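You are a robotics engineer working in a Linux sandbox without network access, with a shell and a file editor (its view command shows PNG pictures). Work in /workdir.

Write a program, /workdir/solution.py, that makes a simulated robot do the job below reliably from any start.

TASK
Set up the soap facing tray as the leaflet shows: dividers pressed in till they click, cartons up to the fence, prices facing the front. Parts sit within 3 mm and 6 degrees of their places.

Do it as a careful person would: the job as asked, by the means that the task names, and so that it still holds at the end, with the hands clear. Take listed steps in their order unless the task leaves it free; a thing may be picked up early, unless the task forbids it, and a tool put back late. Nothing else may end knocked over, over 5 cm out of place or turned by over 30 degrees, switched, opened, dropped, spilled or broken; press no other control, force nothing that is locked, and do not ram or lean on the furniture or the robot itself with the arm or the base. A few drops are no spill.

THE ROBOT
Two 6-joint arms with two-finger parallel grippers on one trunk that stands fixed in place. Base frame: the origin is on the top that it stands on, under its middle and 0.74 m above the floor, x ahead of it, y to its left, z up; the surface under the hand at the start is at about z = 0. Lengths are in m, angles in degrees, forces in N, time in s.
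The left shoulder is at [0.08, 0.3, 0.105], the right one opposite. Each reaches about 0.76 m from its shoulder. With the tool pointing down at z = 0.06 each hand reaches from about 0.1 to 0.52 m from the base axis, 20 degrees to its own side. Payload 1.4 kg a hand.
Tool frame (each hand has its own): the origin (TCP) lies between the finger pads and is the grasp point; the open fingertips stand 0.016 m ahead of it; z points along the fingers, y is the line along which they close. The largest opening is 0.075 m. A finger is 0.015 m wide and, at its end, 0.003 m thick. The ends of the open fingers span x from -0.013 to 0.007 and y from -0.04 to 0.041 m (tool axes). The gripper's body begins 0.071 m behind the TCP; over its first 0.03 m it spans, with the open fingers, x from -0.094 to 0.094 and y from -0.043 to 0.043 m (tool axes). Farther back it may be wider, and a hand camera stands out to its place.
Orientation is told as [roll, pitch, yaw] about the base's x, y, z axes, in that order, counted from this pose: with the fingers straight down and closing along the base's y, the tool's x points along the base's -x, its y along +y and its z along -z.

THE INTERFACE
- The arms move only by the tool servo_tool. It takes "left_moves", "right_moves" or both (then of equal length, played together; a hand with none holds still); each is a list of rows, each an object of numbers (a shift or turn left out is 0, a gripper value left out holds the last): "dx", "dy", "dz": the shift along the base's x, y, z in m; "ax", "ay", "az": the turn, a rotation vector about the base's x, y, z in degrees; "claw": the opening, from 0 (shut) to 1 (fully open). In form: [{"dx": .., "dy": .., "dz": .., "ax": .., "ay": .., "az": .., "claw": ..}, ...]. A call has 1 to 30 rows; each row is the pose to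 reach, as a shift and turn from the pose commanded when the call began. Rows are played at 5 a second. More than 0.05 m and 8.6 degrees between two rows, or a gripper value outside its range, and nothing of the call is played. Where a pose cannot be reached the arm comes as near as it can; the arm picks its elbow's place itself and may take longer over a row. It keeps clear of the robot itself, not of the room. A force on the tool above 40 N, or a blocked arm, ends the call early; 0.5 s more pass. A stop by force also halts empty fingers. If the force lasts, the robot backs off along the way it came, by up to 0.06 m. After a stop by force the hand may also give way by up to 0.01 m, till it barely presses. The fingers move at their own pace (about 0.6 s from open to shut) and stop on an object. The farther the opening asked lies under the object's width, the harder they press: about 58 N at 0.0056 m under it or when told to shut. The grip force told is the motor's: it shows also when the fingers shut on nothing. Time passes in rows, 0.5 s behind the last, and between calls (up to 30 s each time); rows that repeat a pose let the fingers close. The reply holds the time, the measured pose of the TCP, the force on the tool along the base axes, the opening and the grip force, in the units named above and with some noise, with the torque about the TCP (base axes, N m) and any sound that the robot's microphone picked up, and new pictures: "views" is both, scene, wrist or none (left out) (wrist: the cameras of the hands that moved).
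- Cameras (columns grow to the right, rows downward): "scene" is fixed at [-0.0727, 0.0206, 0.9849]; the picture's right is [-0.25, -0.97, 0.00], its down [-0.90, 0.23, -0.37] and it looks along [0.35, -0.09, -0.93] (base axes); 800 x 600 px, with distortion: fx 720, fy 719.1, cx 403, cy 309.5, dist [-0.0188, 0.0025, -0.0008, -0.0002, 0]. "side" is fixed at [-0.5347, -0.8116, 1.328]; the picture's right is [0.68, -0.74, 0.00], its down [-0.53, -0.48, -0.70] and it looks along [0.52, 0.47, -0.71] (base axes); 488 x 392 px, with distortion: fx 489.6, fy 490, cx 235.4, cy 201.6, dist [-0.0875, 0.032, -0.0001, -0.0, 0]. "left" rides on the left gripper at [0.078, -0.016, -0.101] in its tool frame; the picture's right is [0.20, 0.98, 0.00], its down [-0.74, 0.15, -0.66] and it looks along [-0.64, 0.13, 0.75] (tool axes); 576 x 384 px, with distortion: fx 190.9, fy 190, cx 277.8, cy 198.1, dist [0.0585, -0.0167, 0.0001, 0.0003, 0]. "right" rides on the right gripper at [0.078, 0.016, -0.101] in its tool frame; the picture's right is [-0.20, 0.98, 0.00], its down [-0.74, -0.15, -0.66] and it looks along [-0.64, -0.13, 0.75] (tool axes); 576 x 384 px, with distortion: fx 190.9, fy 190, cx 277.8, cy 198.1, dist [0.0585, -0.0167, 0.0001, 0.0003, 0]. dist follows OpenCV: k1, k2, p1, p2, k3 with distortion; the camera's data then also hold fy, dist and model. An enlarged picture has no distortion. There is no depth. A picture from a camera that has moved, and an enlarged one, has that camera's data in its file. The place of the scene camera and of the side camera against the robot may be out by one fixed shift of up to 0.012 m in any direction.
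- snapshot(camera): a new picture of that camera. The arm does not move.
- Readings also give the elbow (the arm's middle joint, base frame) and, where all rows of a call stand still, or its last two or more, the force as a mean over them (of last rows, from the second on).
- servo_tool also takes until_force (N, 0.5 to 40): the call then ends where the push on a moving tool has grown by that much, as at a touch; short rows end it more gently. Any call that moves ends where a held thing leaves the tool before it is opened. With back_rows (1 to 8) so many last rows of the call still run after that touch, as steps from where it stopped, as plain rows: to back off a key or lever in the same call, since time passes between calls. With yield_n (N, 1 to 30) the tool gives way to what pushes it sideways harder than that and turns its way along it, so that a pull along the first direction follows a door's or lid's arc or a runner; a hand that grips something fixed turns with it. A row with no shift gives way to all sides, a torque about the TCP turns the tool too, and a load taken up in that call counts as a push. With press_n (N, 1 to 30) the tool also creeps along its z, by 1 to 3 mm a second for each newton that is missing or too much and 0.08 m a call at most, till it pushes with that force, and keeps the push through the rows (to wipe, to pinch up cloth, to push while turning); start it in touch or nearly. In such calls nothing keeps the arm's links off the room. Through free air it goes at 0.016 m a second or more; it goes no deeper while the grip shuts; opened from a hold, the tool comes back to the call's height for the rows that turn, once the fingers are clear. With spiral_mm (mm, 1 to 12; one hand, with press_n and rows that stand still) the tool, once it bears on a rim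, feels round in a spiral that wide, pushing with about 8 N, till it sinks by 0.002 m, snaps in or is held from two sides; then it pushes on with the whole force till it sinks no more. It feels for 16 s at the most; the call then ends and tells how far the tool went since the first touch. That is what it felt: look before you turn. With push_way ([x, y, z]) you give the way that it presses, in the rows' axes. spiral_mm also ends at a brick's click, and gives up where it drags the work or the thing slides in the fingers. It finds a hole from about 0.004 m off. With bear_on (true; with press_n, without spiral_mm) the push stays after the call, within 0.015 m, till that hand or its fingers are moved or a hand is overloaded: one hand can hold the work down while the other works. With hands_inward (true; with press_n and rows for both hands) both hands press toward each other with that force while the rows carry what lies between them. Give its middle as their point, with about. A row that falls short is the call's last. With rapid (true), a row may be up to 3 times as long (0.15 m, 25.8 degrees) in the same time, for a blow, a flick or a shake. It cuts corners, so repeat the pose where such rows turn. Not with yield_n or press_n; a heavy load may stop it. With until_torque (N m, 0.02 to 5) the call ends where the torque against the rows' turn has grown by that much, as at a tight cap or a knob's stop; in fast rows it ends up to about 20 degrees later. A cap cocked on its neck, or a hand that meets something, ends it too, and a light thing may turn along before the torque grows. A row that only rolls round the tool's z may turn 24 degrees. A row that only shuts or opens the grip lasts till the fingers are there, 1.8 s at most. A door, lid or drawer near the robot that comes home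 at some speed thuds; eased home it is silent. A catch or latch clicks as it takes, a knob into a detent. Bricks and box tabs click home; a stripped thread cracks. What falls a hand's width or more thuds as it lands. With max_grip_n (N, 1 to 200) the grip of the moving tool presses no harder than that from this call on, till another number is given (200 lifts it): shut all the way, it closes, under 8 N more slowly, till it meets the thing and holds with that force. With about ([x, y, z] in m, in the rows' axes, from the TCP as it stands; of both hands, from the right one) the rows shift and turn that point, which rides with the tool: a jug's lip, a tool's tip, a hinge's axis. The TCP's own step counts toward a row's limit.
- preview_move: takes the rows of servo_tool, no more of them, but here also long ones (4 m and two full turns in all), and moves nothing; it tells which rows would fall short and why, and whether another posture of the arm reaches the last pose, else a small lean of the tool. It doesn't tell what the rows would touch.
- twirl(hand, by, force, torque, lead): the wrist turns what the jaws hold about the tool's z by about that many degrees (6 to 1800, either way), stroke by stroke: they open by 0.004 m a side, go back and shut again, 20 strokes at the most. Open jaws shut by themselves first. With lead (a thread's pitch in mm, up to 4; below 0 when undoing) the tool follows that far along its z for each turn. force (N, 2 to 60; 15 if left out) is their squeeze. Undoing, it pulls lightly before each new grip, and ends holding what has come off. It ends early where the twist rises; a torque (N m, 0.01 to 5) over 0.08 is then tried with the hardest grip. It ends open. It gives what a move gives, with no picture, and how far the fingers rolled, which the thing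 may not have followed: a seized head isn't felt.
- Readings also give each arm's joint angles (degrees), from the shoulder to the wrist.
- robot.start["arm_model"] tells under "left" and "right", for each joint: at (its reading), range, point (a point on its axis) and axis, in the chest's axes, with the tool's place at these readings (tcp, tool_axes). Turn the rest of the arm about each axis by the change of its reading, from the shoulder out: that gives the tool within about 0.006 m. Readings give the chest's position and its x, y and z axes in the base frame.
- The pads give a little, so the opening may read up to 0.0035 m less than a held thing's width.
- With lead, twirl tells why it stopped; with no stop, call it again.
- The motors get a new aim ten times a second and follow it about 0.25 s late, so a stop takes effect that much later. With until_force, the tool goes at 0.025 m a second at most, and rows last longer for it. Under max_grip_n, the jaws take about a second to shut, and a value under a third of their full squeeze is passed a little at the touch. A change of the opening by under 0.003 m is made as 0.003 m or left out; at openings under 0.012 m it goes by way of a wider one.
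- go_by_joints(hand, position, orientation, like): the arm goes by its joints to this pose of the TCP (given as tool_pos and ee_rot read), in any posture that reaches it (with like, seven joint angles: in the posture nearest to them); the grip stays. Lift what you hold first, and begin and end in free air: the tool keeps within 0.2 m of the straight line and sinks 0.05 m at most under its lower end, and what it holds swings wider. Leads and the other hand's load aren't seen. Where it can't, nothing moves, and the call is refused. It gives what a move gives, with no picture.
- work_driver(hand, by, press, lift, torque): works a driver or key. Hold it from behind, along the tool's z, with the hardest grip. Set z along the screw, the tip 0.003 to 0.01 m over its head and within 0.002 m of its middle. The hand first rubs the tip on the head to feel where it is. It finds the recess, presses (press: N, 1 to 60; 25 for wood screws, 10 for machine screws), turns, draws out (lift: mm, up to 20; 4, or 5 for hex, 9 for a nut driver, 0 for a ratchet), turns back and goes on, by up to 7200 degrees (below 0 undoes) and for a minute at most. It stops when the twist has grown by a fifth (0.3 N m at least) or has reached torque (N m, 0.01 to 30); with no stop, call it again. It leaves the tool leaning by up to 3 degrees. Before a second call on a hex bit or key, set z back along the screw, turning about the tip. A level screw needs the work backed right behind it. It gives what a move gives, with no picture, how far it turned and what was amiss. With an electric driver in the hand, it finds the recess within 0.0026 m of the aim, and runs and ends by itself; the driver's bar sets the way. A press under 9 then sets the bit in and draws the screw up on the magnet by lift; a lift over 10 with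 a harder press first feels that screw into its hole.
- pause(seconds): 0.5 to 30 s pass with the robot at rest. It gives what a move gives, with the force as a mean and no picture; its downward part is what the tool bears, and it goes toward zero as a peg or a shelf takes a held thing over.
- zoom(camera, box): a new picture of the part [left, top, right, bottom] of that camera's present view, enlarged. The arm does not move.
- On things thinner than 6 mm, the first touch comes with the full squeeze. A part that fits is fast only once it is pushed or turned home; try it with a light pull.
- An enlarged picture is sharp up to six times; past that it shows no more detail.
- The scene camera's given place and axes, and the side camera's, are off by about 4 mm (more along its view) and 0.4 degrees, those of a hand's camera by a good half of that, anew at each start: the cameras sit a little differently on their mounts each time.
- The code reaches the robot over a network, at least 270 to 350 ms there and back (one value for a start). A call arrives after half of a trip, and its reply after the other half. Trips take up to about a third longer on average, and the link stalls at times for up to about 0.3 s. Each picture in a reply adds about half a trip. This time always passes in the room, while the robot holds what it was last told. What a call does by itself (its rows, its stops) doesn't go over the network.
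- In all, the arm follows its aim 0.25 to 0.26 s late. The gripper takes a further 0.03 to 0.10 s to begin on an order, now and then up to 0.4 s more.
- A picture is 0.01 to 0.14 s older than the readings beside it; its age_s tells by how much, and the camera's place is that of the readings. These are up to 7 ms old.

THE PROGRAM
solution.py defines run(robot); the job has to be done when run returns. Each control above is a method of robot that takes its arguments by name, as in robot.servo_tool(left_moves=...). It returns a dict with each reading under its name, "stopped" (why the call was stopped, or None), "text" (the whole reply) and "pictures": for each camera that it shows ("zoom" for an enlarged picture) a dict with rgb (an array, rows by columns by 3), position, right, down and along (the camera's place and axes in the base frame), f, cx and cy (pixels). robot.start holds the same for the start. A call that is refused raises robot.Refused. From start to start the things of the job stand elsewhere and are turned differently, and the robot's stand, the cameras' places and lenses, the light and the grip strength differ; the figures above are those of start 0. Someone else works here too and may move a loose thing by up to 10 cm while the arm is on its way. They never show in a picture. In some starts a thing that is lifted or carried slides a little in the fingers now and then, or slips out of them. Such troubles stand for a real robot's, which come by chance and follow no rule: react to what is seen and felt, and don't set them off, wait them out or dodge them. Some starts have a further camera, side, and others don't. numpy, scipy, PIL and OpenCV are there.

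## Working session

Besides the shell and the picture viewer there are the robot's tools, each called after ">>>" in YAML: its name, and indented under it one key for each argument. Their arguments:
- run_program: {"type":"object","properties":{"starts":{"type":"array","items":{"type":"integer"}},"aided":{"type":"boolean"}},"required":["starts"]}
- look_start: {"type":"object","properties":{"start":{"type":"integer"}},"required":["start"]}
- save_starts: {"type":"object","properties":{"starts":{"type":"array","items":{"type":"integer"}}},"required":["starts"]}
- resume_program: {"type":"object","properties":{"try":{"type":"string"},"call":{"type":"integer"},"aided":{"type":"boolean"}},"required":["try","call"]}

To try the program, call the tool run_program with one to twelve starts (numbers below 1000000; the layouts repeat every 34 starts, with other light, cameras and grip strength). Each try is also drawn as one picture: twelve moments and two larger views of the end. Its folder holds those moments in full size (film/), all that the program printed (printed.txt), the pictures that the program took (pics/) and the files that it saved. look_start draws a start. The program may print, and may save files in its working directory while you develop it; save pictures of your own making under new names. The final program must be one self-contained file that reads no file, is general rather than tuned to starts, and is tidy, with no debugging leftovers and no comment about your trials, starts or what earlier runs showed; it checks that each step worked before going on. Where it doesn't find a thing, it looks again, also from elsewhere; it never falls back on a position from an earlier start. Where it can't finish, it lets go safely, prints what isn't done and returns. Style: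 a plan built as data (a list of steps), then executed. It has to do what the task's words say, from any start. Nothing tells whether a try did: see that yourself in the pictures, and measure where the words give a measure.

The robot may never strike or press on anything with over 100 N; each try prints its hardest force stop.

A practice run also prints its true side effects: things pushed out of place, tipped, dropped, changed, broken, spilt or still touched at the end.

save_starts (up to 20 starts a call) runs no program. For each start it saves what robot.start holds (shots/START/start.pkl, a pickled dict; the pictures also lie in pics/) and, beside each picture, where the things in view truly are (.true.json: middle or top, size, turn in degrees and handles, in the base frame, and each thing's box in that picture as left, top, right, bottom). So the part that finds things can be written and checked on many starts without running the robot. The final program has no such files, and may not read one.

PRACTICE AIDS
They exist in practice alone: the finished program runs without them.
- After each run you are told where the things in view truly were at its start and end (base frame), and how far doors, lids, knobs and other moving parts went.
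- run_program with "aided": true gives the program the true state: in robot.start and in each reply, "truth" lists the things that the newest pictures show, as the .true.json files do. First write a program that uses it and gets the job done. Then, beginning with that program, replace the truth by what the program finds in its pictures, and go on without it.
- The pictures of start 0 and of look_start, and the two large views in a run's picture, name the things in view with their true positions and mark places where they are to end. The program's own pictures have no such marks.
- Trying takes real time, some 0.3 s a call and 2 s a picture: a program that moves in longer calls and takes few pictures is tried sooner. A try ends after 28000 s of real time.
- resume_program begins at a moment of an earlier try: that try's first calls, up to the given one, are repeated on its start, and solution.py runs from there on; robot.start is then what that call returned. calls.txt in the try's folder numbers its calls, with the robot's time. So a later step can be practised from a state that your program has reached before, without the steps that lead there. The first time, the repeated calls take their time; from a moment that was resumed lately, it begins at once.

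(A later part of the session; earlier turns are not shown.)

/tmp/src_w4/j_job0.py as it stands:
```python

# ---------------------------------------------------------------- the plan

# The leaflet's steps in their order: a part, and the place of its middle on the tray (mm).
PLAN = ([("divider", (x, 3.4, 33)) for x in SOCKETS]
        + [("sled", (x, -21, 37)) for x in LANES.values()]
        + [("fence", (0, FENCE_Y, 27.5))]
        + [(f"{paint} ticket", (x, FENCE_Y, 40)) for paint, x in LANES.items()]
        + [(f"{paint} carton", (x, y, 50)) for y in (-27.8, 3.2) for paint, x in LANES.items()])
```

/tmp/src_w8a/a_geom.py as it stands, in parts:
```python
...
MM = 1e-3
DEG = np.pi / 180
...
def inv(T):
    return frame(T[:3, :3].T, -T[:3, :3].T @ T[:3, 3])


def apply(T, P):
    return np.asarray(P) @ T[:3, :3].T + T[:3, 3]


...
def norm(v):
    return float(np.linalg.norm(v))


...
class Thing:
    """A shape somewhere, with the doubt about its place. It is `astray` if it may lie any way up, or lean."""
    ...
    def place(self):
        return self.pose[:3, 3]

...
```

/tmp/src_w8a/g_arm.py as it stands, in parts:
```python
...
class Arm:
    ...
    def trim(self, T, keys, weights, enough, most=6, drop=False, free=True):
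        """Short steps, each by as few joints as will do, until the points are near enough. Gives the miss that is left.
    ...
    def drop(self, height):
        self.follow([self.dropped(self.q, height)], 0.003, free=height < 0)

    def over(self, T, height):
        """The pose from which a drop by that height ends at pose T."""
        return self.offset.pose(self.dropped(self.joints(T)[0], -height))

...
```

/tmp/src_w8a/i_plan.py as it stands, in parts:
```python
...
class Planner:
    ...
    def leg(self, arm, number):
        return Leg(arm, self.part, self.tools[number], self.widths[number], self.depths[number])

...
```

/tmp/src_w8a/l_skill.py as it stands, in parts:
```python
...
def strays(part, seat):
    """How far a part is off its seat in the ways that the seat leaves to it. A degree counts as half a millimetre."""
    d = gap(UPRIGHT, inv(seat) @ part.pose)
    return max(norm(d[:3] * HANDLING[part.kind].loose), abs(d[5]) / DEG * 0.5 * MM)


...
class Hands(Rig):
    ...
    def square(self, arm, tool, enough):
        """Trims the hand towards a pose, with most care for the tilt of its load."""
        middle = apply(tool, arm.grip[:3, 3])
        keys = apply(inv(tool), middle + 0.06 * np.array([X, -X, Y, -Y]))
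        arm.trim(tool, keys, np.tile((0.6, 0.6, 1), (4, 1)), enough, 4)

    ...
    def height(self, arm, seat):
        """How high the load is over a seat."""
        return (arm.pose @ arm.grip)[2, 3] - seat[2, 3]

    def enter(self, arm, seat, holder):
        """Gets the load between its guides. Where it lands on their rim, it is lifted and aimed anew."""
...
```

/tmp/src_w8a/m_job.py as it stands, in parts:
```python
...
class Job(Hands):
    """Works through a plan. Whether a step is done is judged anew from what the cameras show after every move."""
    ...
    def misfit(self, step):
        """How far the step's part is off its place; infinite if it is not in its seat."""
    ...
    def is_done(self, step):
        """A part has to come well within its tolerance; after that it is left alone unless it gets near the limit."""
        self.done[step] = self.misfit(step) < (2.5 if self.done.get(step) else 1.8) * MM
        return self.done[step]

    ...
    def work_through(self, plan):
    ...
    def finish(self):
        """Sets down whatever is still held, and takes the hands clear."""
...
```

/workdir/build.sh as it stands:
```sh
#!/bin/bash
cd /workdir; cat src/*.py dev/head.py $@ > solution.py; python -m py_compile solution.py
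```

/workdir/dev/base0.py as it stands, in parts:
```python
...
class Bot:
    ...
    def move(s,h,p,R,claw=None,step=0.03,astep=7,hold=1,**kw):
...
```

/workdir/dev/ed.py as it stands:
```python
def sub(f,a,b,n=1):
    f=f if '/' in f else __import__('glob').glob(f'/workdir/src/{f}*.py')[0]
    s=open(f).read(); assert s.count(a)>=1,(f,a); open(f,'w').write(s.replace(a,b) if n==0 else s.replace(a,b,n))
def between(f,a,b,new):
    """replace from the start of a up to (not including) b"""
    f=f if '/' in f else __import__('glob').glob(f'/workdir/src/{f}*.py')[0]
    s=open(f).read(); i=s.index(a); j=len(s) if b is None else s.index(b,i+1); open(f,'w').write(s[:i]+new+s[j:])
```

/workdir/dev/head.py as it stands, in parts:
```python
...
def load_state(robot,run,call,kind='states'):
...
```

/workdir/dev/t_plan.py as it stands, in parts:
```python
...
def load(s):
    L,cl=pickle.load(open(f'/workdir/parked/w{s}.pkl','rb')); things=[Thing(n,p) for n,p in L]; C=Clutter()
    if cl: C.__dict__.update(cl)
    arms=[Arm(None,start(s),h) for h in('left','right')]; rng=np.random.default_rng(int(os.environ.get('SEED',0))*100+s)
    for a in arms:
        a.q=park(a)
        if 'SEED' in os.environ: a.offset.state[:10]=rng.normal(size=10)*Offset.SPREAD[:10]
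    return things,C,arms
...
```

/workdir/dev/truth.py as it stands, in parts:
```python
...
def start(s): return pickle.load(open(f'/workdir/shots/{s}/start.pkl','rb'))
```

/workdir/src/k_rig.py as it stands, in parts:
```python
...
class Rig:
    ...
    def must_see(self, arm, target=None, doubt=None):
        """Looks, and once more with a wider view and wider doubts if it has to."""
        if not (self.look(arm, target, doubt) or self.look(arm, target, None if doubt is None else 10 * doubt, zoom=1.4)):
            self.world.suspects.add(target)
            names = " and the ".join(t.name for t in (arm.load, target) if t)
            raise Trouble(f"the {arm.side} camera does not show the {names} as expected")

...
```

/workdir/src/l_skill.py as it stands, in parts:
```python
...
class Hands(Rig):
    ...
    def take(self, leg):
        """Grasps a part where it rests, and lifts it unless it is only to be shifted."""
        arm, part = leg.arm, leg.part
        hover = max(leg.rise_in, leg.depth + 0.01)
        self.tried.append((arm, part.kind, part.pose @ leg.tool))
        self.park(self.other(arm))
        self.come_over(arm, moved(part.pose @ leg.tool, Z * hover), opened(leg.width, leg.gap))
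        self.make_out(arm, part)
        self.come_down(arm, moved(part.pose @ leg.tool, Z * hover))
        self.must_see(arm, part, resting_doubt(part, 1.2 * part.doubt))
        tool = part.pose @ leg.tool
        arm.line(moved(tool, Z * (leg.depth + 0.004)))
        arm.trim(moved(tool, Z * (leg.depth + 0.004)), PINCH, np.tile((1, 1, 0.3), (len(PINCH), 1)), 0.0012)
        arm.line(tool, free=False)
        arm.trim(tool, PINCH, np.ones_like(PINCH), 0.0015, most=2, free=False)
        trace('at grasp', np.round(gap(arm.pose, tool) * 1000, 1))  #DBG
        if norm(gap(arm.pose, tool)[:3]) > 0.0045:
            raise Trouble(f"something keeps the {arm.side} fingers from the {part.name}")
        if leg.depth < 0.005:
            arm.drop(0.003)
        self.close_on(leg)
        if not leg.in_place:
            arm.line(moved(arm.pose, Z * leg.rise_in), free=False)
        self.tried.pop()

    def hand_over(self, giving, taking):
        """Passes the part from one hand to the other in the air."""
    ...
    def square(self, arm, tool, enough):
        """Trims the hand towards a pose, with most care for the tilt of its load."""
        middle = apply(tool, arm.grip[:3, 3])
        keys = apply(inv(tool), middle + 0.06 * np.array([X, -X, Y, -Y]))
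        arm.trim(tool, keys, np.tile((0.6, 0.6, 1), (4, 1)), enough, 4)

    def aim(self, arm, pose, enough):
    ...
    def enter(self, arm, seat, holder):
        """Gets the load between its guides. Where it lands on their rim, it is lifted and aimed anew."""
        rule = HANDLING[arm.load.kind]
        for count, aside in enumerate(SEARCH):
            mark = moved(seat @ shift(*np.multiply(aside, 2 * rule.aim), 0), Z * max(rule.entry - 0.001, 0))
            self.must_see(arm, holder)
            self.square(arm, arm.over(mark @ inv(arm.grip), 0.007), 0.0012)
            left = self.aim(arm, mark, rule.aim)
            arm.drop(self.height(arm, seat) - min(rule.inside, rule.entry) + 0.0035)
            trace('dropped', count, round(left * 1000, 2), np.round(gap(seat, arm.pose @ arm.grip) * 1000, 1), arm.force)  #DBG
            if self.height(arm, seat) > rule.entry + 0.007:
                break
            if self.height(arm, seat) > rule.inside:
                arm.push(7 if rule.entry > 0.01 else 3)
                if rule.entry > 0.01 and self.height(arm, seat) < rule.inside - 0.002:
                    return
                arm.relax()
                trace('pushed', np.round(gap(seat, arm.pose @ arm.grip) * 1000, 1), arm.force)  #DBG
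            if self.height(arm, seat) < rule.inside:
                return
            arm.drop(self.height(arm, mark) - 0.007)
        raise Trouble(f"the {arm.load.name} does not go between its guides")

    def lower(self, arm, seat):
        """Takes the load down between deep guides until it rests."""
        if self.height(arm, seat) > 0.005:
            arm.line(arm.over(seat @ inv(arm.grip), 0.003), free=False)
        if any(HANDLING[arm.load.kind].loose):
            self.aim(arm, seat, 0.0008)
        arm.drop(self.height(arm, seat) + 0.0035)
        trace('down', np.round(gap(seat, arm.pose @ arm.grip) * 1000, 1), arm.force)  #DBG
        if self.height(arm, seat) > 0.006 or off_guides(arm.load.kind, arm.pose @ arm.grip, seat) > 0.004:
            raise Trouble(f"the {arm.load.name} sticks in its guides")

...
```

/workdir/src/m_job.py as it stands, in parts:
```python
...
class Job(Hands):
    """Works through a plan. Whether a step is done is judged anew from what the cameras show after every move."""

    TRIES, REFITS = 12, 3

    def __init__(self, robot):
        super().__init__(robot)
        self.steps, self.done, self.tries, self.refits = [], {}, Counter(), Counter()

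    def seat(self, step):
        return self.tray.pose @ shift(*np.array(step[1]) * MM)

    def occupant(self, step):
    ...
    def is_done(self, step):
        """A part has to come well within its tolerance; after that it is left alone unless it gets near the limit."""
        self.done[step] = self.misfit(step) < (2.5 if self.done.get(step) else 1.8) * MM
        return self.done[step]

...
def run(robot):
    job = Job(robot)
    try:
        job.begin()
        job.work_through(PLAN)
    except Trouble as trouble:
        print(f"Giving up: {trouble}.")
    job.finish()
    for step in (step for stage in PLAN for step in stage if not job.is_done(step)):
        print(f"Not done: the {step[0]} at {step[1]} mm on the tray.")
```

```bash
cd /workdir/dev && python - <<'E'
from ed import *
sub('l_','''        """Trims the hand towards a pose, with most care for the tilt of its load."""
        middle = apply(tool, arm.grip[:3, 3])
        keys = apply(inv(tool), middle + 0.06 * np.array([X, -X, Y, -Y]))
        arm.trim(tool, keys, np.tile((0.6, 0.6, 1), (4, 1)), enough, 4)
''','''        """Trims the hand towards a pose, with most care for the tilt of its load. Tells whether that took much of a move."""
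        middle, began = apply(tool, arm.grip[:3, 3]), arm.q
        keys = apply(inv(tool), middle + 0.06 * np.array([X, -X, Y, -Y]))
        arm.trim(tool, keys, np.tile((0.6, 0.6, 1), (4, 1)), enough, 4)
        return norm(arm.q - began) > 0.6 * DEG
''')
sub('l_','''            self.must_see(arm, holder)
            self.square(arm, arm.over(mark @ inv(arm.grip), 0.007), 0.0012)
''','''            for enough in (0.0012, 0.002):
                self.must_see(arm, holder)
                if not self.square(arm, arm.over(mark @ inv(arm.grip), 0.007), enough):
                    break
''')
sub('l_','''        if not leg.in_place:
            self.enter(arm, seat, leg.holder)
            if rule.entry > 0.01:
                self.lower(arm, seat)
''','''        if part.kind == "carton":
            self.stand_in_lane(arm, seat)
        elif not leg.in_place:
            self.enter(arm, seat, leg.holder)
            if rule.entry > 0.01:
                self.lower(arm, seat)
''')
sub('l_','''    def lower(self, arm, seat):''','''    def stand_in_lane(self, arm, seat):
        """Sets a carton on its place. It would tip rather than slide, so one that is off is lifted and set down anew."""
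        for _ in range(2):
            if self.height(arm, seat) < 0.004:
                arm.drop(self.height(arm, seat) - 0.007)
            self.enter(arm, seat, self.tray)
            if strays(Thing(arm.load.name, arm.pose @ arm.grip), seat) < 1.4 * MM:
                return

    def lower(self, arm, seat):''')
sub('m_','''if not job.is_done(step)):''','''if job.misfit(step) > Job.TOLERANCE):''')
sub('m_','''    TRIES, REFITS = 12, 3
''','''    TRIES, REFITS, TOLERANCE = 12, 3, 3 * MM
''')
sub('m_','''self.misfit(step) < (2.5 if self.done.get(step) else 1.8) * MM''','''self.misfit(step) < self.TOLERANCE - (0.5 if self.done.get(step) else 1.2) * MM''')
E
cat ../src/j_job0.py; grep -c . ../runs/018_start7/trace.txt; cd .. && ./build.sh && python -c "import solution"
```

```text
# ---------------------------------------------------------------- the plan

# The leaflet's steps in their order. Each lists its parts, with the place of each one's middle on the tray (mm).
PLAN = [
    [("divider", (x, 3.4, 33)) for x in SOCKETS],
    [("sled", (x, -21, 37)) for x in LANES.values()],
    [("fence", (0, FENCE_Y, 27.5))],
    [(f"{paint} ticket", (x, FENCE_Y, 40)) for paint, x in LANES.items()],
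    [(f"{paint} carton", (x, -28, 50)) for paint, x in LANES.items()],
    [(f"{paint} carton", (x, 3.4, 50)) for paint, x in LANES.items()]]
1103
```

```bash
cd /workdir && cat > dev/e7.py <<'E'
def run(robot):
    J=load_state(robot,RUN,CALL); J.steps=[]
    try: J.work_through(PLAN)
    except Trouble as t: print('Giving up',t)
    J.finish()
    for step in (step for stage in PLAN for step in stage if J.misfit(step) > Job.TOLERANCE): print('Not done',step)
E
(echo "RUN,CALL='018_start7',495"; cat dev/e7.py) > /tmp/e.py; ./build.sh /tmp/e.py; sed -n 495,497p runs/018_start7/calls.txt | cut -c1-100
```

```text
495 999.7 s zoom
496 1008.6 s servo_tool
497 1012.6 s servo_tool
```

>>> resume_program:
  try: "018_start7"
  call: 495
  aided: true

```text
start 7: the program ran to its end; ended at 1297 s after 136 calls; force stops 1, the hardest at 42 N; side effects: none; picture: runs/019_start7/film.png
truly, at the start (base frame, m): facing tray base middle [0.372, -0.204, 0.016], turned 83.0 degrees; pull sled middle [0.425, 0.155, 0.027], turned 102.0 degrees; pull sled middle [0.434, 0.056, 0.027], turned -83.0 degrees; pull sled middle [0.41, -0.028, 0.027], turned -97.0 degrees; front fence middle [0.494, -0.187, 0.023], turned -90.0 degrees; pink price ticket middle [0.292, -0.354, 0.005], turned 11.0 degrees; pink soap carton middle [0.161, -0.345, 0.036], turned -105.0 degrees; pink soap carton middle [0.429, -0.388, 0.036], turned -91.0 degrees; green price ticket middle [0.232, -0.065, 0.005], turned 160.0 degrees; green soap carton middle [0.334, -0.495, 0.036], turned -88.0 degrees; green soap carton middle [0.356, -0.407, 0.036], turned -97.0 degrees; yellow price ticket middle [0.165, -0.173, 0.005], turned 168.0 degrees; yellow soap carton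 middle [0.169, -0.472, 0.036], turned -70.0 degrees; yellow soap carton middle [0.513, -0.379, 0.036], turned -102.0 degrees; lane divider middle [0.213, 0.112, 0.033], turned -89.0 degrees; lane divider middle [0.213, 0.072, 0.033], turned -89.0 degrees
truly, at the end (base frame, m): facing tray base middle [0.375, -0.202, 0.016], turned 84.0 degrees; pull sled middle [0.394, -0.204, 0.037], turned 84.0 degrees; pull sled middle [0.403, -0.134, 0.037], turned 84.0 degrees; pull sled middle [0.388, -0.274, 0.037], turned 84.0 degrees; front fence middle [0.424, -0.207, 0.028], turned -96.0 degrees; pink price ticket middle [0.416, -0.275, 0.04], turned 84.0 degrees; pink soap carton middle [0.159, -0.342, 0.036], turned -104.0 degrees; pink soap carton middle [0.429, -0.388, 0.036], turned -91.0 degrees; green price ticket middle [0.424, -0.208, 0.04], turned 84.0 degrees; green soap carton middle [0.334, -0.495, 0.036], turned -88.0 degrees; green soap carton middle [0.356, -0.013, 0.036], turned -29.0 degrees; yellow price ticket middle [0.145, -0.265, 0.005], turned 116.0 degrees; yellow soap carton middle [0.169, -0.472, 0.036], turned -70.0 degrees; yellow soap carton middle [0.513, -0.379, 0.036], turned -102.0 degrees; lane divider middle [0.383, -0.097, 0.033], turned -96.0 degrees; lane divider middle [0.376, -0.167, 0.033], turned -96.0 degrees
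At the yellow ticket: the left camera does not show the yellow ticket as expected.
At the yellow ticket: the yellow ticket does not lie as it seemed to.
At the yellow ticket: something keeps the right fingers from the pink carton.
At the yellow ticket: the right arm was stopped: stopped in row 11 (right hand): the force on the tool passed its limit at 42 N (the readings are from after the stop); the commanded pose is now the measured one.
At the yellow ticket: the right arm was stopped: stopped in row 7 (right hand): the held thing left the tool; the commanded pose is now the measured one.
The pink carton has slipped out of the right hand.
At the yellow ticket: the pink carton lies another way than it seemed to.
At the yellow ticket: something keeps the right fingers from the yellow ticket.
At the yellow ticket: something keeps the right fingers from the yellow ticket.
At the yellow ticket: no hand can bring the yellow ticket to its place.
At the yellow ticket: no hand can bring the yellow ticket to its place.
At the yellow ticket: no hand can bring the yellow ticket to its place.
At the yellow ticket: no hand can bring the yellow ticket to its place.
Giving up the yellow ticket cannot be brought to its place
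Not done ('yellow ticket', (70, -49.4, 40))
Not done ('pink carton', (-70, -28, 50))
Not done ('green carton', (0, -28, 50))
Not done ('yellow carton', (70, -28, 50))
Not done ('pink carton', (-70, 3.4, 50))
Not done ('green carton', (0, 3.4, 50))
Not done ('yellow carton', (70, 3.4, 50))
```

```bash
cd /workdir; grep -vE 'flips|seated|trim|slip\?' runs/019_start7/trace.txt | sed -E 's/(sle|div|tra|fen):[0-9./]+ //g' | cut -c1-220 | head -90
```

```text
[497] ===== ('yellow ticket', (70, -49.4, 40)) 1 1050
[497] route 2.5 yellow ticket [ 0.165 -0.175  0.005] [('left', [[-1.0, -0.0, -0.0], [0.0, 0.94, 0.34], [0.0, -0.01, -0.0]]), ('right', [[0.0, 1.0, 0.0], [0.34, 0.0, -0.94], [-0.0, 0.0, 0.02]])] last  
[500] look l OK rai:0.75/429 car:0.65/48 tic:0.70/331 hand [ 0.   1.2 -0.6  0.3 -0.1 -0. ] part [ 0.3 -0.5  0.2  0.  -0.   0.1]  true [  4.8 209.3   5. ] tilt 90 est-true [ 0.5 -0.9  0.4]
[500] made out False [ 0.3 -0.5  0.2  0.1 -0.2  1. ]
[502] look l FAILED rai:0.36/292 car:0.59/49 tic:0.00/318 hand [ 0.3 -0.4  1.4 -0.2  0.  -0. ] part [-0.1  0.  -0.  -0.  -0.  -0.1] 
[503] look l FAILED rai:0.39/329 car:0.78/68 tic:0.00/242 hand [ 0.2 -0.5 -0.2 -0.2  0.2  0.1] part [ 0.2  0.5 -0.  -0.   0.   0. ] 
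[503] TROUBLE the left camera does not show the yellow ticket as expected
[510]    inspect yellow ticket 0.0 [   0.     0.1 3139.6] 
[510]    inspect yellow ticket 0.0 [   0.     0.5 3141.2] 
[510] FORGET yellow ticket
[510] astray yellow (551, 318) 0.09 [] []
[510] astray yellow (156, 99) 0.04 [] []
[510] astray yellow (196, 97) 0.04 [] []
[510] astray yellow (547, 188) 0.02 [] []
[510] astray yellow (69, 208) 0.02 [] []
[510] ===== ('yellow ticket', (70, -49.4, 40)) 2 1087
[513] astray yellow (551, 318) 0.08 [] []
[513] astray yellow (156, 99) 0.05 [] []
[513] astray yellow (196, 97) 0.04 [] []
[513] astray yellow (36, 197) 0.03 [] []
[513] astray yellow (72, 209) 0.02 [] []
[514] yellow [('ticket', 0.17)]
[514]     []
[515] astray yellow (690, 183) 0.3 [129, 127, 127, 126] [(0.06, 'ticket', [544.0, -402.0, 29.0], [-1.0, -0.0, 0.0]), (0.02, 'ticket', [554.0, -405.0, 24.0], [-0.9, -0.1, 0.3]), (-0.01, 'ticket', [535.0, -394.0, 24.0], [-
[516] astray yellow (719, 405) 0.29 [99, 99, 99, 98] [(0.66, 'ticket', [185.0, -419.0, 25.0], [0.6, -0.6, -0.5]), (0.46, 'ticket', [189.0, -435.0, 21.0], [0.7, -0.6, -0.4]), (0.4, 'ticket', [192.0, -432.0, 25.0], [0.5, -
[516] route 11.8 yellow ticket [ 0.184 -0.424  0.023] [('right', [[-0.0, -0.0, -1.0], [-0.77, 0.64, 0.0], [0.02, -0.01, 0.0]]), ('left', [[1.0, 0.0, 0.0], [0.0, -0.77, -0.64], [0.0, 0.01, 0.02]])] last  EAGER
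[520] look r FAILED car:0.88/221 car:0.96/107 tic:0.05/162 hand [-1.6  1.9 -0.4  0.6  0.1 -0.1] part [-7.9  2.1 -2.1  1.1  1.1 -9.7] 
[521] yellow [('ticket', 0.76), ('ticket', 0.75), ('ticket', 0.32), ('ticket', 0.23)]
[523]     [('ticket', 1.14, 0.38), ('ticket', 0.48, 0.17)]
[523] TROUBLE the yellow ticket does not lie as it seemed to
[526]    review yellow ticket 0.0 0 [0. 0.]
[526] ===== ('yellow ticket', (70, -49.4, 40)) 3 1133
[526] route 7.8 pink carton [ 0.16  -0.346  0.036] [('right', [[1.0, 0.0, 0.0], [0.0, 0.17, -0.98], [0.0, -0.0, 0.03]])] [ 0.34  -0.39   0.036]  
[528] look r OK tic:0.82/216 car:0.90/156 rai:0.62/201 car:0.88/214 hand [ 0.9 -0.4  0.2 -0.1 -0.3 -0.1] part [ 0.2  0.6 -0.  -0.   0.2  0.2]  true [-166.3  191.7   36. ] tilt 0 est-true [ 2.2  1.2 -0. ]
[528] made out False [ 0.2  0.6 -0.  -0.8  4.3  2.6]
[530] look r OK tic:0.80/208 car:0.88/127 rai:0.49/158 car:0.77/234 hand [-0.2  0.2  0.4  0.  -0.  -0. ] part [ 0.2 -0.1 -0.1 -0.1  0.1 -0.2]  true [-166.3  191.7   36. ] tilt 0 est-true [ 2.1  0.9 -0.1]
[534] at grasp [  2.2   0.2 -23.7  -2.7  -0.7  -9.6]
[534] TROUBLE something keeps the right fingers from the pink carton
[538]    review pink carton 0.0 0 [0. 0.]
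[539] ===== ('yellow ticket', (70, -49.4, 40)) 4 1159
[539] route 8.5 pink carton [ 0.16  -0.346  0.036] [('right', [[-0.0, -1.0, -0.0], [0.17, 0.0, -0.98], [-0.0, 0.0, 0.03]])] [ 0.34  -0.39   0.036]  
[540] STOPPED stopped in row 11 (right hand): the force on the tool passed its limit at 42 N (the readings are from after the stop); the commanded pose is now the measured one
[540] TROUBLE the right arm was stopped: stopped in row 11 (right hand): the force on the tool passed its limit at 42 N (the readings are from after the stop); the commanded pose is now the measured one
[546]    review yellow ticket 0.0 0 [0. 0.]
[546] ===== ('yellow ticket', (70, -49.4, 40)) 5 1177
[546] route 8.8 pink carton [ 0.16  -0.346  0.036] [('right', [[0.0, 1.0, 0.0], [0.0, 0.0, -1.0], [0.0, 0.0, 0.03]])] [ 0.34  -0.39   0.036]  
[548] look r OK tic:0.93/127 rai:0.72/214 car:0.70/160 hand [ 2.8  1.1  0.9  0.2 -0.7  0. ] part [ 0.1 -2.4  0.   0.1  0.   0.4]  true [-165.5  197.1   36. ] tilt 0 est-true [-0.5  0.4 -0.1]
[548] made out False [ 0.1 -2.4  0.   1.3  0.4  6.9]
[550] look r OK tic:0.65/109 rai:0.59/138 car:0.51/186 hand [ 0.2  1.  -0.3  0.1  0.3  0.3] part [-1.   0.4 -0.1  0.1  0.   0.1]  true [-165.5  197.1   36. ] tilt 0 est-true [-0.3  1.4 -0.3]
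[554] at grasp [  0.9   0.2   0.1   3.1 -20.   -4.6]
[555] closed 0.03 0.03
[556] STOPPED stopped in row 7 (right hand): the held thing left the tool; the commanded pose is now the measured one
[556] TROUBLE the right arm was stopped: stopped in row 7 (right hand): the held thing left the tool; the commanded pose is now the measured one
[564]    review yellow ticket 0.0 0 [0. 0.]
[565] astray pink (478, 373) 0.53 [534, 523, 520, 519] [(1.02, 'carton', [158.0, -342.0, 34.0], [0.0, 0.0, 1.0]), (0.62, 'carton', [143.0, -341.0, 32.0], [-0.8, -0.5, 0.2]), (0.35, 'carton', [152.0, -343.0, 43.0], [0.2, 
[565] ===== ('yellow ticket', (70, -49.4, 40)) 6 1216
[565] route 9.0 pink carton [ 0.157 -0.341  0.036] [('right', [[1.0, 0.0, 0.0], [0.0, 0.17, -0.98], [0.0, -0.0, 0.03]])] [ 0.34  -0.39   0.036]  
[567] look r OK tic:0.75/173 car:0.84/115 rai:0.45/133 car:0.51/250 hand [ 0.9 -0.7  1.4 -0.2 -0.3 -0.2] part [ 2.8 -2.5  0.9 -0.8 -3.1 -0.1]  true [-162.7  199.4   36. ] tilt 0 est-true [ 1.  -0.6  0.7]
[568] look r OK tic:0.47/250 car:0.92/152 rai:0.64/197 car:0.69/219 hand [-0.6  0.7 -0.5  0.3  0.4  0. ] part [-1.   0.7 -0.  -0.1 -0.2 -0.1]  true [-162.7  199.4   36. ] tilt 0 est-true [ 1.6  0.7 -0. ]
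[568] made out False [   0.7   -1.6   -0.   757.2 3045.9   -0.4]
[568] TROUBLE the pink carton lies another way than it seemed to
[571]    review yellow ticket 0.0 0 [0. 0.]
[571] ===== ('yellow ticket', (70, -49.4, 40)) 7 1231
[571] route 8.6 yellow ticket [ 0.15  -0.27   0.005] [('right', [[0.0, 0.0, 1.0], [-0.5, 0.87, 0.0], [0.02, -0.01, 0.0]])] [ 0.145 -0.195  0.005]  EAGER
[574] look r OK car:0.10/110 rai:0.79/439 tic:0.43/214 hand [ 0.5  1.3 -0.9  0.6 -0.2 -0.2] part [-3.  -0.2  0.1 -0.  -0.   0.1]  true [-87.8 221.7   5. ] tilt 90 est-true [-2.9 -2.3  0.3]
[574] made out False [-3.  -0.2  0.1 -0.1 -0.1  1.5]
[576] look r OK tic:1.00/234 hand [ 1.   1.4 -0.5  0.4 -0.2  0.1] part [-2.  -0.7  0.2  0.  -0.  -0.1]  true [-87.8 221.7   5. ] tilt 90 est-true [-3.8 -0.4  0.5]
[586] at grasp [-10.1  -5.8 -37.7  -2.3  -4.    5.3]
[586] TROUBLE something keeps the right fingers from the yellow ticket
[595]    review yellow ticket 0.0 0 [0. 0.]
[595] ===== ('yellow ticket', (70, -49.4, 40)) 8 1287
[595] route 12.2 yellow ticket [ 0.145 -0.271  0.006] [('right', [[0.0, 0.0, 1.0], [-0.5, 0.87, 0.0], [0.02, -0.01, 0.0]])] [ 0.145 -0.195  0.005]  EAGER
[598] look r OK car:0.42/135 rai:0.76/442 tic:1.00/216 hand [ 0.3  1.7 -0.2  0.2  0.1  0.5] part [ 0.6 -0.4  0.1  0.   0.   0.7]  true [-87.7 221.7   5. ] tilt 90 est-true [-4.1 -1.   0.6]
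[598] made out False [ 0.6 -0.4  0.1  0.   0.1 11.6]
[600] look r OK tic:1.00/233 hand [ 0.1  0.5 -0.2  0.1 -0.   0. ] part [-0.2 -0.5  0.1  0.   0.  -0.1]  true [-87.7 221.7   5. ] tilt 90 est-true [-4.7 -0.8  0.7]
[610] at grasp [ -9.1  -4.8 -41.5 -19.5  29.3   2.9]
[610] TROUBLE something keeps the right fingers from the yellow ticket
[619]    review yellow ticket 0.0 0 [0. 0.]
[619] ===== ('yellow ticket', (70, -49.4, 40)) 9 1345
[619] TROUBLE no hand can bring the yellow ticket to its place
[622]    inspect yellow ticket None [0. 0. 0.]  true [-87.8 221.7   5. ] tilt 90 est-true [-4.7 -0.8  0.7]
[622] ===== ('yellow ticket', (70, -49.4, 40)) 10 1353
[622] TROUBLE no hand can bring the yellow ticket to its place
[625]    inspect yellow ticket None [0. 0. 0.]  true [-87.8 221.7   5. ] tilt 90 est-true [-4.7 -0.8  0.7]
[625] ===== ('yellow ticket', (70, -49.4, 40)) 11 1360
[625] TROUBLE no hand can bring the yellow ticket to its place
[628]    inspect yellow ticket None [0. 0. 0.]  true [-87.8 221.7   5. ] tilt 90 est-true [-4.7 -0.8  0.7]
[628] ===== ('yellow ticket', (70, -49.4, 40)) 12 1368
[628] TROUBLE no hand can bring the yellow ticket to its place
[631]    inspect yellow ticket None [0. 0. 0.]  true [-87.8 221.7   5. ] tilt 90 est-true [-4.7 -0.8  0.7]
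```

View /workdir/runs/019_start7/film.png

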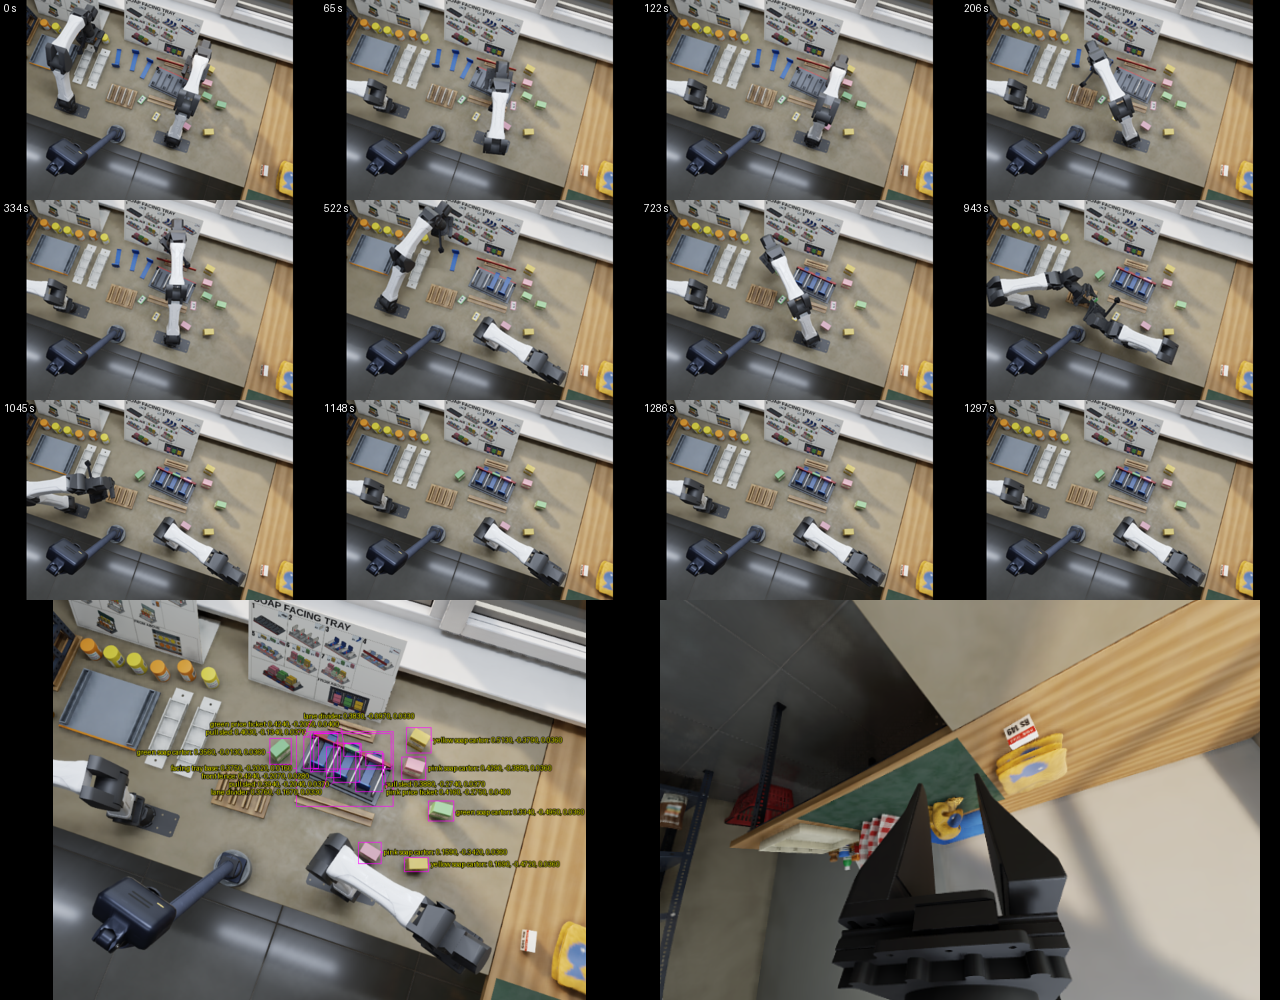

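```bash
cd /workdir; awk '$1>=529 && $1<=543 || $1>=576 && $1<=586' runs/019_start7/texts.txt | sed -E 's/\| left_[^|]*//g; s/right_//g; s/\| (torque|gripper_width|grip_force|elbow|chest)[^|]*//g' | cut -c1-420; cat src/d_kin.py; sed -n '/def hand_shape/,$p' src/b_models.py
```

```text
529 servo_tool {'moves': 2} time_s: 1080.4 | tool_pos: [0.158, -0.3493, 0.1] | ee_rot: [-1.6, 10.0, -12.0] | contact_force: [-0.1, -0.5, 2.4] | joint angles: [-19.5, -17.2, 0.0, 127.4, 79.6, 92.9, -7.3] | right joints allow a turn about the tool's z of: [110.0, -90.0] 
530 zoom {'camera': 'right', 'box': [147, 76, 409, 251]} 2.22 times; it has an f, cx and cy of its own
531 servo_tool {'moves': 5} time_s: 1082.9 | tool_pos: [0.1591, -0.3508, 0.0906] | ee_rot: [-1.9, 9.9, -12.1] | contact_force: [0.2, -0.6, 1.8] | joint angles: [-19.5, -16.7, 0.0, 129.1, 77.2, 93.2, -7.2] | right joints allow a turn about the tool's z of: [110.0, -80.0] 
532 servo_tool {'moves': 7} time_s: 1084.4 | tool_pos: [0.1582, -0.3505, 0.0848] | ee_rot: [-1.8, 10.3, -12.1] | contact_force: [-0.2, -0.3, 1.2] | joint angles: [-19.6, -16.4, 0.0, 130.4, 75.9, 93.1, -7.4] | right hand out of reach, approached as far as the arm can: row 3 (row 3: the arm would meet the robot's body; short by 0.009 m and 0.0 degrees) | right joints allow a turn about the tool's z of: [100.0, -80.0] 
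533 servo_tool {'moves': 9} time_s: 1087.0 | tool_pos: [0.1582, -0.3512, 0.0844] | ee_rot: [-1.8, 9.5, -11.5] | contact_force: [1.5, -1.1, 1.3] | joint angles: [-19.7, -17.1, 0.0, 130.7, 75.5, 93.1, -8.1] | right joints allow a turn about the tool's z of: [110.0, -80.0] 
534 servo_tool {'moves': 10} time_s: 1089.5 | tool_pos: [0.157, -0.3504, 0.0872] | ee_rot: [-1.8, 10.1, -11.5] | contact_force: [-0.4, -1.1, 1.1] | joint angles: [-19.6, -16.9, 0.0, 130.2, 76.5, 93.2, -7.9] | right hand out of reach, approached as far as the arm can: row 8 (row 8: the arm would meet the robot's body; short by 0.004 m and 0.0 degrees) | right joints allow a turn about the tool's z of: [80.0, -80.0] 
535 servo_tool {'moves': 5} time_s: 1091.4 | tool_pos: [0.157, -0.3518, 0.1223] | ee_rot: [-1.7, 10.2, -11.2] | contact_force: [0.4, 1.0, -2.0] | joint angles: [-19.9, -17.6, 0.0, 122.6, 84.8, 93.2, -8.6] | right joints allow a turn about the tool's z of: [80.0, -50.0] 
536 servo_tool {'moves': 18} time_s: 1092.5 | tool_pos: [0.1592, -0.3569, 0.1359] | ee_rot: [-1.8, 9.1, -13.2] | contact_force: [-1.6, 1.7, -2.2] | joint angles: [-21.9, -17.5, 0.0, 119.1, 87.2, 93.2, -8.6] | right hand out of reach, approached as far as the arm can: row 1 (row 1: joint 4 at its end (1 is at the shoulder); short by 0.013 m and 2.0 degrees) | right joints allow a turn about the tool's z of: [40.0, -10
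537 snapshot {'camera': 'scene'} taken
538 zoom {'camera': 'scene', 'box': [323, 170, 552, 341]} 3.49 times; it has an f, cx and cy of its own
539 zoom {'camera': 'scene', 'box': [320, 288, 549, 459]} 3.49 times; it has an f, cx and cy of its own
540 servo_tool {'moves': 14} time_s: 1099.0 | tool_pos: [0.3098, -0.2911, 0.074] | ee_rot: [14.7, 25.4, 51.2] | contact_force: [3.3, 1.1, 0.5] | joint angles: [10.9, 29.6, 0.0, 90.2, 89.1, 94.4, -35.9] | right joints allow a turn about the tool's z of: [0.0, 0.0] | stops so far: 1, the hardest at 42 N | stopped in row 11 (right hand): the force on the tool passed its limit at 42 N (the readings are from after the sto
541 servo_tool {'moves': 1} time_s: 1100.1 | tool_pos: [0.3095, -0.2897, 0.0734] | ee_rot: [15.4, 24.9, 51.6] | contact_force: [6.5, 0.2, 4.0] | joint angles: [10.8, 29.5, 0.0, 90.2, 89.0, 93.7, -36.4] | right joints allow a turn about the tool's z of: [110.0, -60.0] | stops so far: 1, the hardest at 42 N
542 servo_tool {'moves': 6} time_s: 1102.2 | tool_pos: [0.3113, -0.2853, 0.1177] | ee_rot: [4.0, 11.8, 48.4] | contact_force: [3.8, -0.1, 0.9] | joint angles: [11.7, 13.4, 0.0, 94.5, 83.9, 93.8, -35.9] | right joints allow a turn about the tool's z of: [160.0, -80.0] | stops so far: 1, the hardest at 42 N
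543 go_by_joints {'hand': 'right', 'position': [0.31122048753761944, -0.289870791293175, 0.1221013323021901], 'orientation': [1.6616133138470435, 12.407022875031377, 46.88835696928677], 'like': [11.762075650434971, 12.604295226931798, 0.0, 94.55918886538257, 83.97991251327068, 95.72563427669323, -34.38456374574814]} time_s: 1103.3 | tool_pos: [0.3116, -0.2893, 0.119] | ee_rot: [2.7, 12.6, 47.4] | contact_force: [1.8,
576 zoom {'camera': 'right', 'box': [152, 63, 414, 238]} 2.23 times; it has an f, cx and cy of its own
577 servo_tool {'moves': 7} time_s: 1179.8 | tool_pos: [0.1433, -0.2239, 0.0573] | ee_rot: [-0.7, 28.8, 119.0] | contact_force: [-0.4, 0.5, 1.7] | joint angles: [82.4, -7.2, 0.0, 138.7, 72.0, 107.3, -33.2] | right hand out of reach, approached as far as the arm can: row 4 (row 4: the arm would meet the robot's body; short by 0.003 m and 0.0 degrees) | right joints allow a turn about the tool's z of: [10.0, 0.0] | sto
578 servo_tool {'moves': 10} time_s: 1182.7 | tool_pos: [0.1457, -0.2257, 0.0588] | ee_rot: [-1.4, 29.6, 118.9] | contact_force: [2.2, -0.6, 1.2] | joint angles: [82.4, -7.4, 0.0, 139.0, 72.2, 108.3, -33.0] | right joints allow a turn about the tool's z of: [10.0, 0.0] | stops so far: 1, the hardest at 42 N
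579 servo_tool {'moves': 11} time_s: 1185.8 | tool_pos: [0.1447, -0.2257, 0.0592] | ee_rot: [-0.6, 29.2, 119.2] | contact_force: [1.0, 1.4, 0.4] | joint angles: [82.0, -7.5, 0.0, 138.7, 72.5, 107.6, -33.6] | right joints allow a turn about the tool's z of: [10.0, 0.0] | stops so far: 1, the hardest at 42 N
580 servo_tool {'moves': 11} time_s: 1188.9 | tool_pos: [0.1447, -0.2258, 0.0598] | ee_rot: [-0.5, 29.1, 119.3] | contact_force: [2.0, 0.6, 1.3] | joint angles: [82.0, -7.7, 0.0, 138.6, 72.7, 107.6, -33.7] | right joints allow a turn about the tool's z of: [10.0, 0.0] | stops so far: 1, the hardest at 42 N
581 servo_tool {'moves': 11} time_s: 1192.0 | tool_pos: [0.1447, -0.2258, 0.0594] | ee_rot: [-0.5, 29.0, 119.2] | contact_force: [1.3, 0.2, 1.6] | joint angles: [81.9, -7.8, 0.0, 138.7, 72.6, 107.5, -33.8] | right joints allow a turn about the tool's z of: [10.0, 0.0] | stops so far: 1, the hardest at 42 N
582 servo_tool {'moves': 11} time_s: 1195.0 | tool_pos: [0.145, -0.2254, 0.0605] | ee_rot: [0.0, 29.1, 119.6] | contact_force: [1.2, 0.6, 1.4] | joint angles: [81.7, -7.5, 0.0, 138.4, 72.9, 107.4, -34.2] | right joints allow a turn about the tool's z of: [20.0, 0.0] | stops so far: 1, the hardest at 42 N
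583 servo_tool {'moves': 11} time_s: 1198.1 | tool_pos: [0.1457, -0.2255, 0.0606] | ee_rot: [-0.2, 29.1, 119.3] | contact_force: [2.2, 0.1, 0.9] | joint angles: [81.4, -7.5, 0.0, 138.3, 72.9, 107.5, -34.2] | right joints allow a turn about the tool's z of: [20.0, 0.0] | stops so far: 1, the hardest at 42 N
584 servo_tool {'moves': 9} time_s: 1200.3 | tool_pos: [0.1459, -0.2227, 0.052] | ee_rot: [-0.3, 28.9, 119.3] | contact_force: [1.5, 0.0, 1.1] | joint angles: [81.6, -6.1, 0.0, 139.1, 70.4, 107.5, -34.1] | right hand out of reach, approached as far as the arm can: row 7 (row 7: the arm would meet the robot's body; short by 0.003 m and 0.0 degrees) | right joints allow a turn about the tool's z of: [10.0, 0.0] | stops
585 servo_tool {'moves': 12} time_s: 1203.6 | tool_pos: [0.1465, -0.2245, 0.0551] | ee_rot: [-0.3, 29.0, 119.4] | contact_force: [1.7, 0.1, 2.3] | joint angles: [81.3, -6.9, 0.0, 139.1, 71.2, 107.7, -34.5] | right joints allow a turn about the tool's z of: [10.0, 0.0] | stops so far: 1, the hardest at 42 N
586 servo_tool {'moves': 14} time_s: 1206.7 | tool_pos: [0.1456, -0.226, 0.0576] | ee_rot: [0.0, 29.2, 119.3] | contact_force: [2.3, 0.2, 0.7] | joint angles: [81.4, -7.1, 0.0, 138.8, 72.2, 107.5, -34.2] | right hand out of reach, approached as far as the arm can: row 11 (row 11: the arm would meet the robot's body; short by 0.004 m and 0.0 degrees) | right joints allow a turn about the tool's z of: [10.0, 0.0] | sto

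# ---------------------------------------------------------------- arm geometry

TOOL_DOWN = np.diag([-1.0, 1.0, -1.0])


def signed_angle(a, b, axis):
    return np.arctan2(cross(a, b) @ axis, b @ a - (a @ axis) * (b @ axis))


def turns(axis, angles):
    """Rotation matrices about one axis."""
    K, angles = cross(np.eye(3), axis), np.asarray(angles)[..., None, None]
    return np.eye(3) + np.sin(angles) * K + (1 - np.cos(angles)) * (K @ K)


class Chain:
    """An arm's joints: a turntable, three parallel pitch joints, and a wrist of two crossing joints."""

    def __init__(self, start, side):
        model = start["arm_model"][side]
        chest = frame(np.array(start["chest axes"], float).T, start["chest position"])
        self.used = [k for k, (lo, hi) in enumerate(model["range"]) if hi > lo]
        self.at = np.array(model["at"])[self.used] * DEG
        self.lo, self.hi = np.array(model["range"])[self.used].T * DEG
        self.points = apply(chest, np.array(model["point"])[self.used])
        self.axes = unit(np.array(model["axis"])[self.used] @ chest[:3, :3].T)
        u, _, vt = np.linalg.svd(np.array(model["tool_axes"], float).T)
        self.tool = chest @ frame(u @ vt, model["tcp"])
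        self.ahead = unit(cross(self.axes[1], Z))
        wrist = self.points[5] + self.axes[5] * ((self.points[4] - self.points[5]) @ self.axes[5])
        self.wrist = apply(inv(self.tool), wrist)
        self.flat = [complex((p - self.points[0]) @ self.ahead, p[2]) for p in (*self.points[1:4], wrist)]
        straight = self.at[2] + np.angle((self.flat[2] - self.flat[1]) / (self.flat[1] - self.flat[0]))
        self.least, self.most = self.lo.copy(), self.hi.copy()
        self.least[2], self.least[4], self.most[4] = straight + 10 * DEG, 15 * DEG, 165 * DEG

    def forward(self, q):
        """The tool's pose, and a point and the axis of each joint; for one posture or many."""
        q = np.asarray(q)
        R, p, points, axes = np.broadcast_to(np.eye(3), q.shape[:-1] + (3, 3)), np.zeros(q.shape[:-1] + (3,)), [], []
        for k, (point, axis) in enumerate(zip(self.points, self.axes)):
            points.append(R @ point + p)
            axes.append(R @ axis)
            R = R @ turns(axis, q[..., k] - self.at[k])
            p = points[-1] - R @ point
        T = np.zeros(q.shape[:-1] + (4, 4))
        T[..., :3, :3], T[..., :3, 3], T[..., 3, 3] = R, p, 1
        return T @ self.tool, np.stack(points, -2), np.stack(axes, -2)

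    def pose(self, q):
        return self.forward(q)[0]

    def jacobian(self, q):
        T, points, axes = self.forward(q)
        return np.c_[cross(axes, T[:3, 3] - points), axes].T

    def solve(self, T):
        """The joint angles for tool poses, with the elbow up. Out of reach, the arm is straight."""
        wrist = T[..., :3, :3] @ self.wrist + T[..., :3, 3] - self.points[0] * (1, 1, 0)
        swing = wrap(np.arctan2(wrist[..., 1], wrist[..., 0]) - heading(self.ahead))
        R = turns(Z, -swing) @ T[..., :3, :3]
        side, z0 = self.axes[1], self.tool[:3, 2]
        pitch = signed_angle(z0, R[..., 2], side)
        shoulder, elbow, knuckle, centre = self.flat
        reach = np.hypot(wrist[..., 0], wrist[..., 1]) + 1j * wrist[..., 2] + (knuckle - centre) * np.exp(-1j * pitch) - shoulder
        a, b, d = abs(elbow - shoulder), abs(knuckle - elbow), np.abs(reach)
        upper = a * reach / d * np.exp(1j * np.arccos(np.clip((a * a + d * d - b * b) / (2 * a * d), -1, 1)))
        first, second = -np.angle(upper / (elbow - shoulder)), -np.angle((reach - upper) / (knuckle - elbow))
        R = turns(side, -pitch) @ R
        lean = signed_angle(z0, R[..., 2], self.axes[4])
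        roll = signed_angle(self.tool[:3, 0], (turns(self.axes[4], -lean) @ R)[..., 0], self.axes[5])
        q = self.at + np.stack([swing * self.axes[0, 2], first, second - first, pitch - second, lean, roll], -1)
        middle = (self.lo + self.hi) / 2
        return middle + wrap(q - middle)

    def margin(self, q):
        """How far the nearest joint is from the end of its useful range."""
        return np.minimum(q - self.least, self.most - q).min(-1)


def link_solid(a, b, radius):
    """An eight-sided bar from a to b."""
    along = unit(b - a)
    side = unit(cross(along, Z + 0.01 * X))
    ring = [radius * (np.cos(t) * side + np.sin(t) * cross(along, side)) for t in np.arange(8) * np.pi / 4]
    return Solid([(p + r) / MM for p in (a - 0.7 * radius * along, b + 0.7 * radius * along) for r in ring], "unknown", False)


def arm_shape(chain, q):
    """The arm's links, from its foot to its wrist, in the base frame."""
    _, points, _ = chain.forward(q)
    bends = [points[0] * (1, 1, 0), *points[1:4]]
    return Shape([link_solid(a, b, r) for a, b, r in zip(bends, bends[1:], (0.06, 0.055, 0.055))])
def hand_shape(sign, opening_mm):
    opening = opening_mm * MM
    return Shape([s for side in SIDES for s in finger_solids(side, opening, 1)] + body_solids(-16 * sign, opening))
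```

```bash
cd /workdir; for d in runs/0*_start*; do n=$(grep -c "out of reach" $d/texts.txt 2>/dev/null); [ "$n" != "0" ] && [ -n "$n" ] && echo "$d $n: $(grep -o "out of reach[^|]*" $d/texts.txt | sed -E 's/[0-9.]+//g' | sort | uniq -c | cut -c1-150 | tr '\n' ';')"; done; sed -n '/^def finger_solids/,$p' src/b_models.py; python - <<'E'
import pickle
s=pickle.load(open('/workdir/runs/018_start7/states/start.pkl','rb'))
print(s['arm_model']['right'])
E
grep -h "preview" runs/*/texts.txt | head -3 | cut -c1-900; grep -l preview dev/*.py
```

```text
runs/013_start8 1:       1 out of reach, approached as far as the arm can: row  (row : the arm would meet the robot's body; short by  m and  degrees) ;
runs/019_start7 15:       5 out of reach, approached as far as the arm can: row  (row : joint  at its end ( is at the shoulder); short by  m and  degrees) ;     10 out of reach, approached as far as the arm can: row  (row : the arm would meet the robot's body; short by  m and  degrees) ;
def finger_solids(side, opening, bulk):
    """Three slabs, from the tip up. With bulk 1 they enclose the finger, with 0 they follow its outline."""
    levels = ((16, 5.5, -6, 0, 2.85, 3), (-8, 6.3, -24.7 - 5 * bulk, 0.05, 6.2, 7.5),
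              (-32, 8, -45.7 - 8 * bulk, 2.3, 14, 17), (-50, 8, -73 - 22 * bulk, 3, 21.6, 32))
    rings = [[(x, side * (opening / 2 / MM + y), z) for x, outer in ((front, 1), (back, 0.8 + 0.2 * bulk))
              for y in (inner, inner + outer * ((thick if bulk else thin) - inner))]
             for z, front, back, inner, thin, thick in levels]
    return [Solid(rings[k] + rings[k + 1], "finger") for k in range(3)]


def body_solids(camera_y, opening):
    """The gripper's body, its wrist, and the camera on its stalk."""
    wide = max(50, opening / 2 / MM + 33)
    ring = [(-46 + 44 * np.cos(t), 44 * np.sin(t)) for t in np.arange(8) * np.pi / 4]
    stalk = [(x, y + s * 11, z + t * 13) for x, y, z in ((-20, 0, -128), (70, camera_y, -113)) for s in SIDES for t in SIDES]
    return [box(-95, 7, -wide, wide, -90, -52, "unknown", False), prism(ring, 2, -215, -90, "unknown"),
            box(62, 95, camera_y - 17, camera_y + 17, -124, -88, "unknown"), Solid(stalk, "unknown")]


@lru_cache(maxsize=None)
def hand_shape(sign, opening_mm):
    opening = opening_mm * MM
    return Shape([s for side in SIDES for s in finger_solids(side, opening, 1)] + body_solids(-16 * sign, opening))
{'at': [0.53, 26.24, 0.0, 73.85, 81.6, 89.59, 0.52], 'range': [[-148.0, 173.0], [-88.0, 118.0], [0.0, 0.0], [2.0, 175.0], [-88.0, 88.0], [2.0, 178.0], [-118.0, 118.0]], 'point': [[0.06, -0.3, -0.0409], [0.08, -0.2998, 0.0], [0.08, -0.2998, 0.0], [0.1967, -0.2987, 0.2368], [0.4484, -0.2964, 0.253], [0.4857, -0.296, 0.1778], [0.4452, -0.2962, 0.1437]], 'axis': [[0.0, 0.0, 1.0], [-0.0093, 1.0, 0.0], [0.0, 0.0, 0.0], [-0.0093, 1.0, 0.0], [-0.0093, 1.0, 0.0], [-0.9995, -0.0093, 0.0295], [-0.0296, 0.0068, -0.9995]], 'slides': [False, False, False, False, False, False, False], 'tcp': [0.3974, -0.2953, 0.0141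], 'tool_axes': [[-0.9996, -0.0002, 0.0296], [0.0, 1.0, 0.0068], [-0.0296, 0.0068, -0.9995]]}
```

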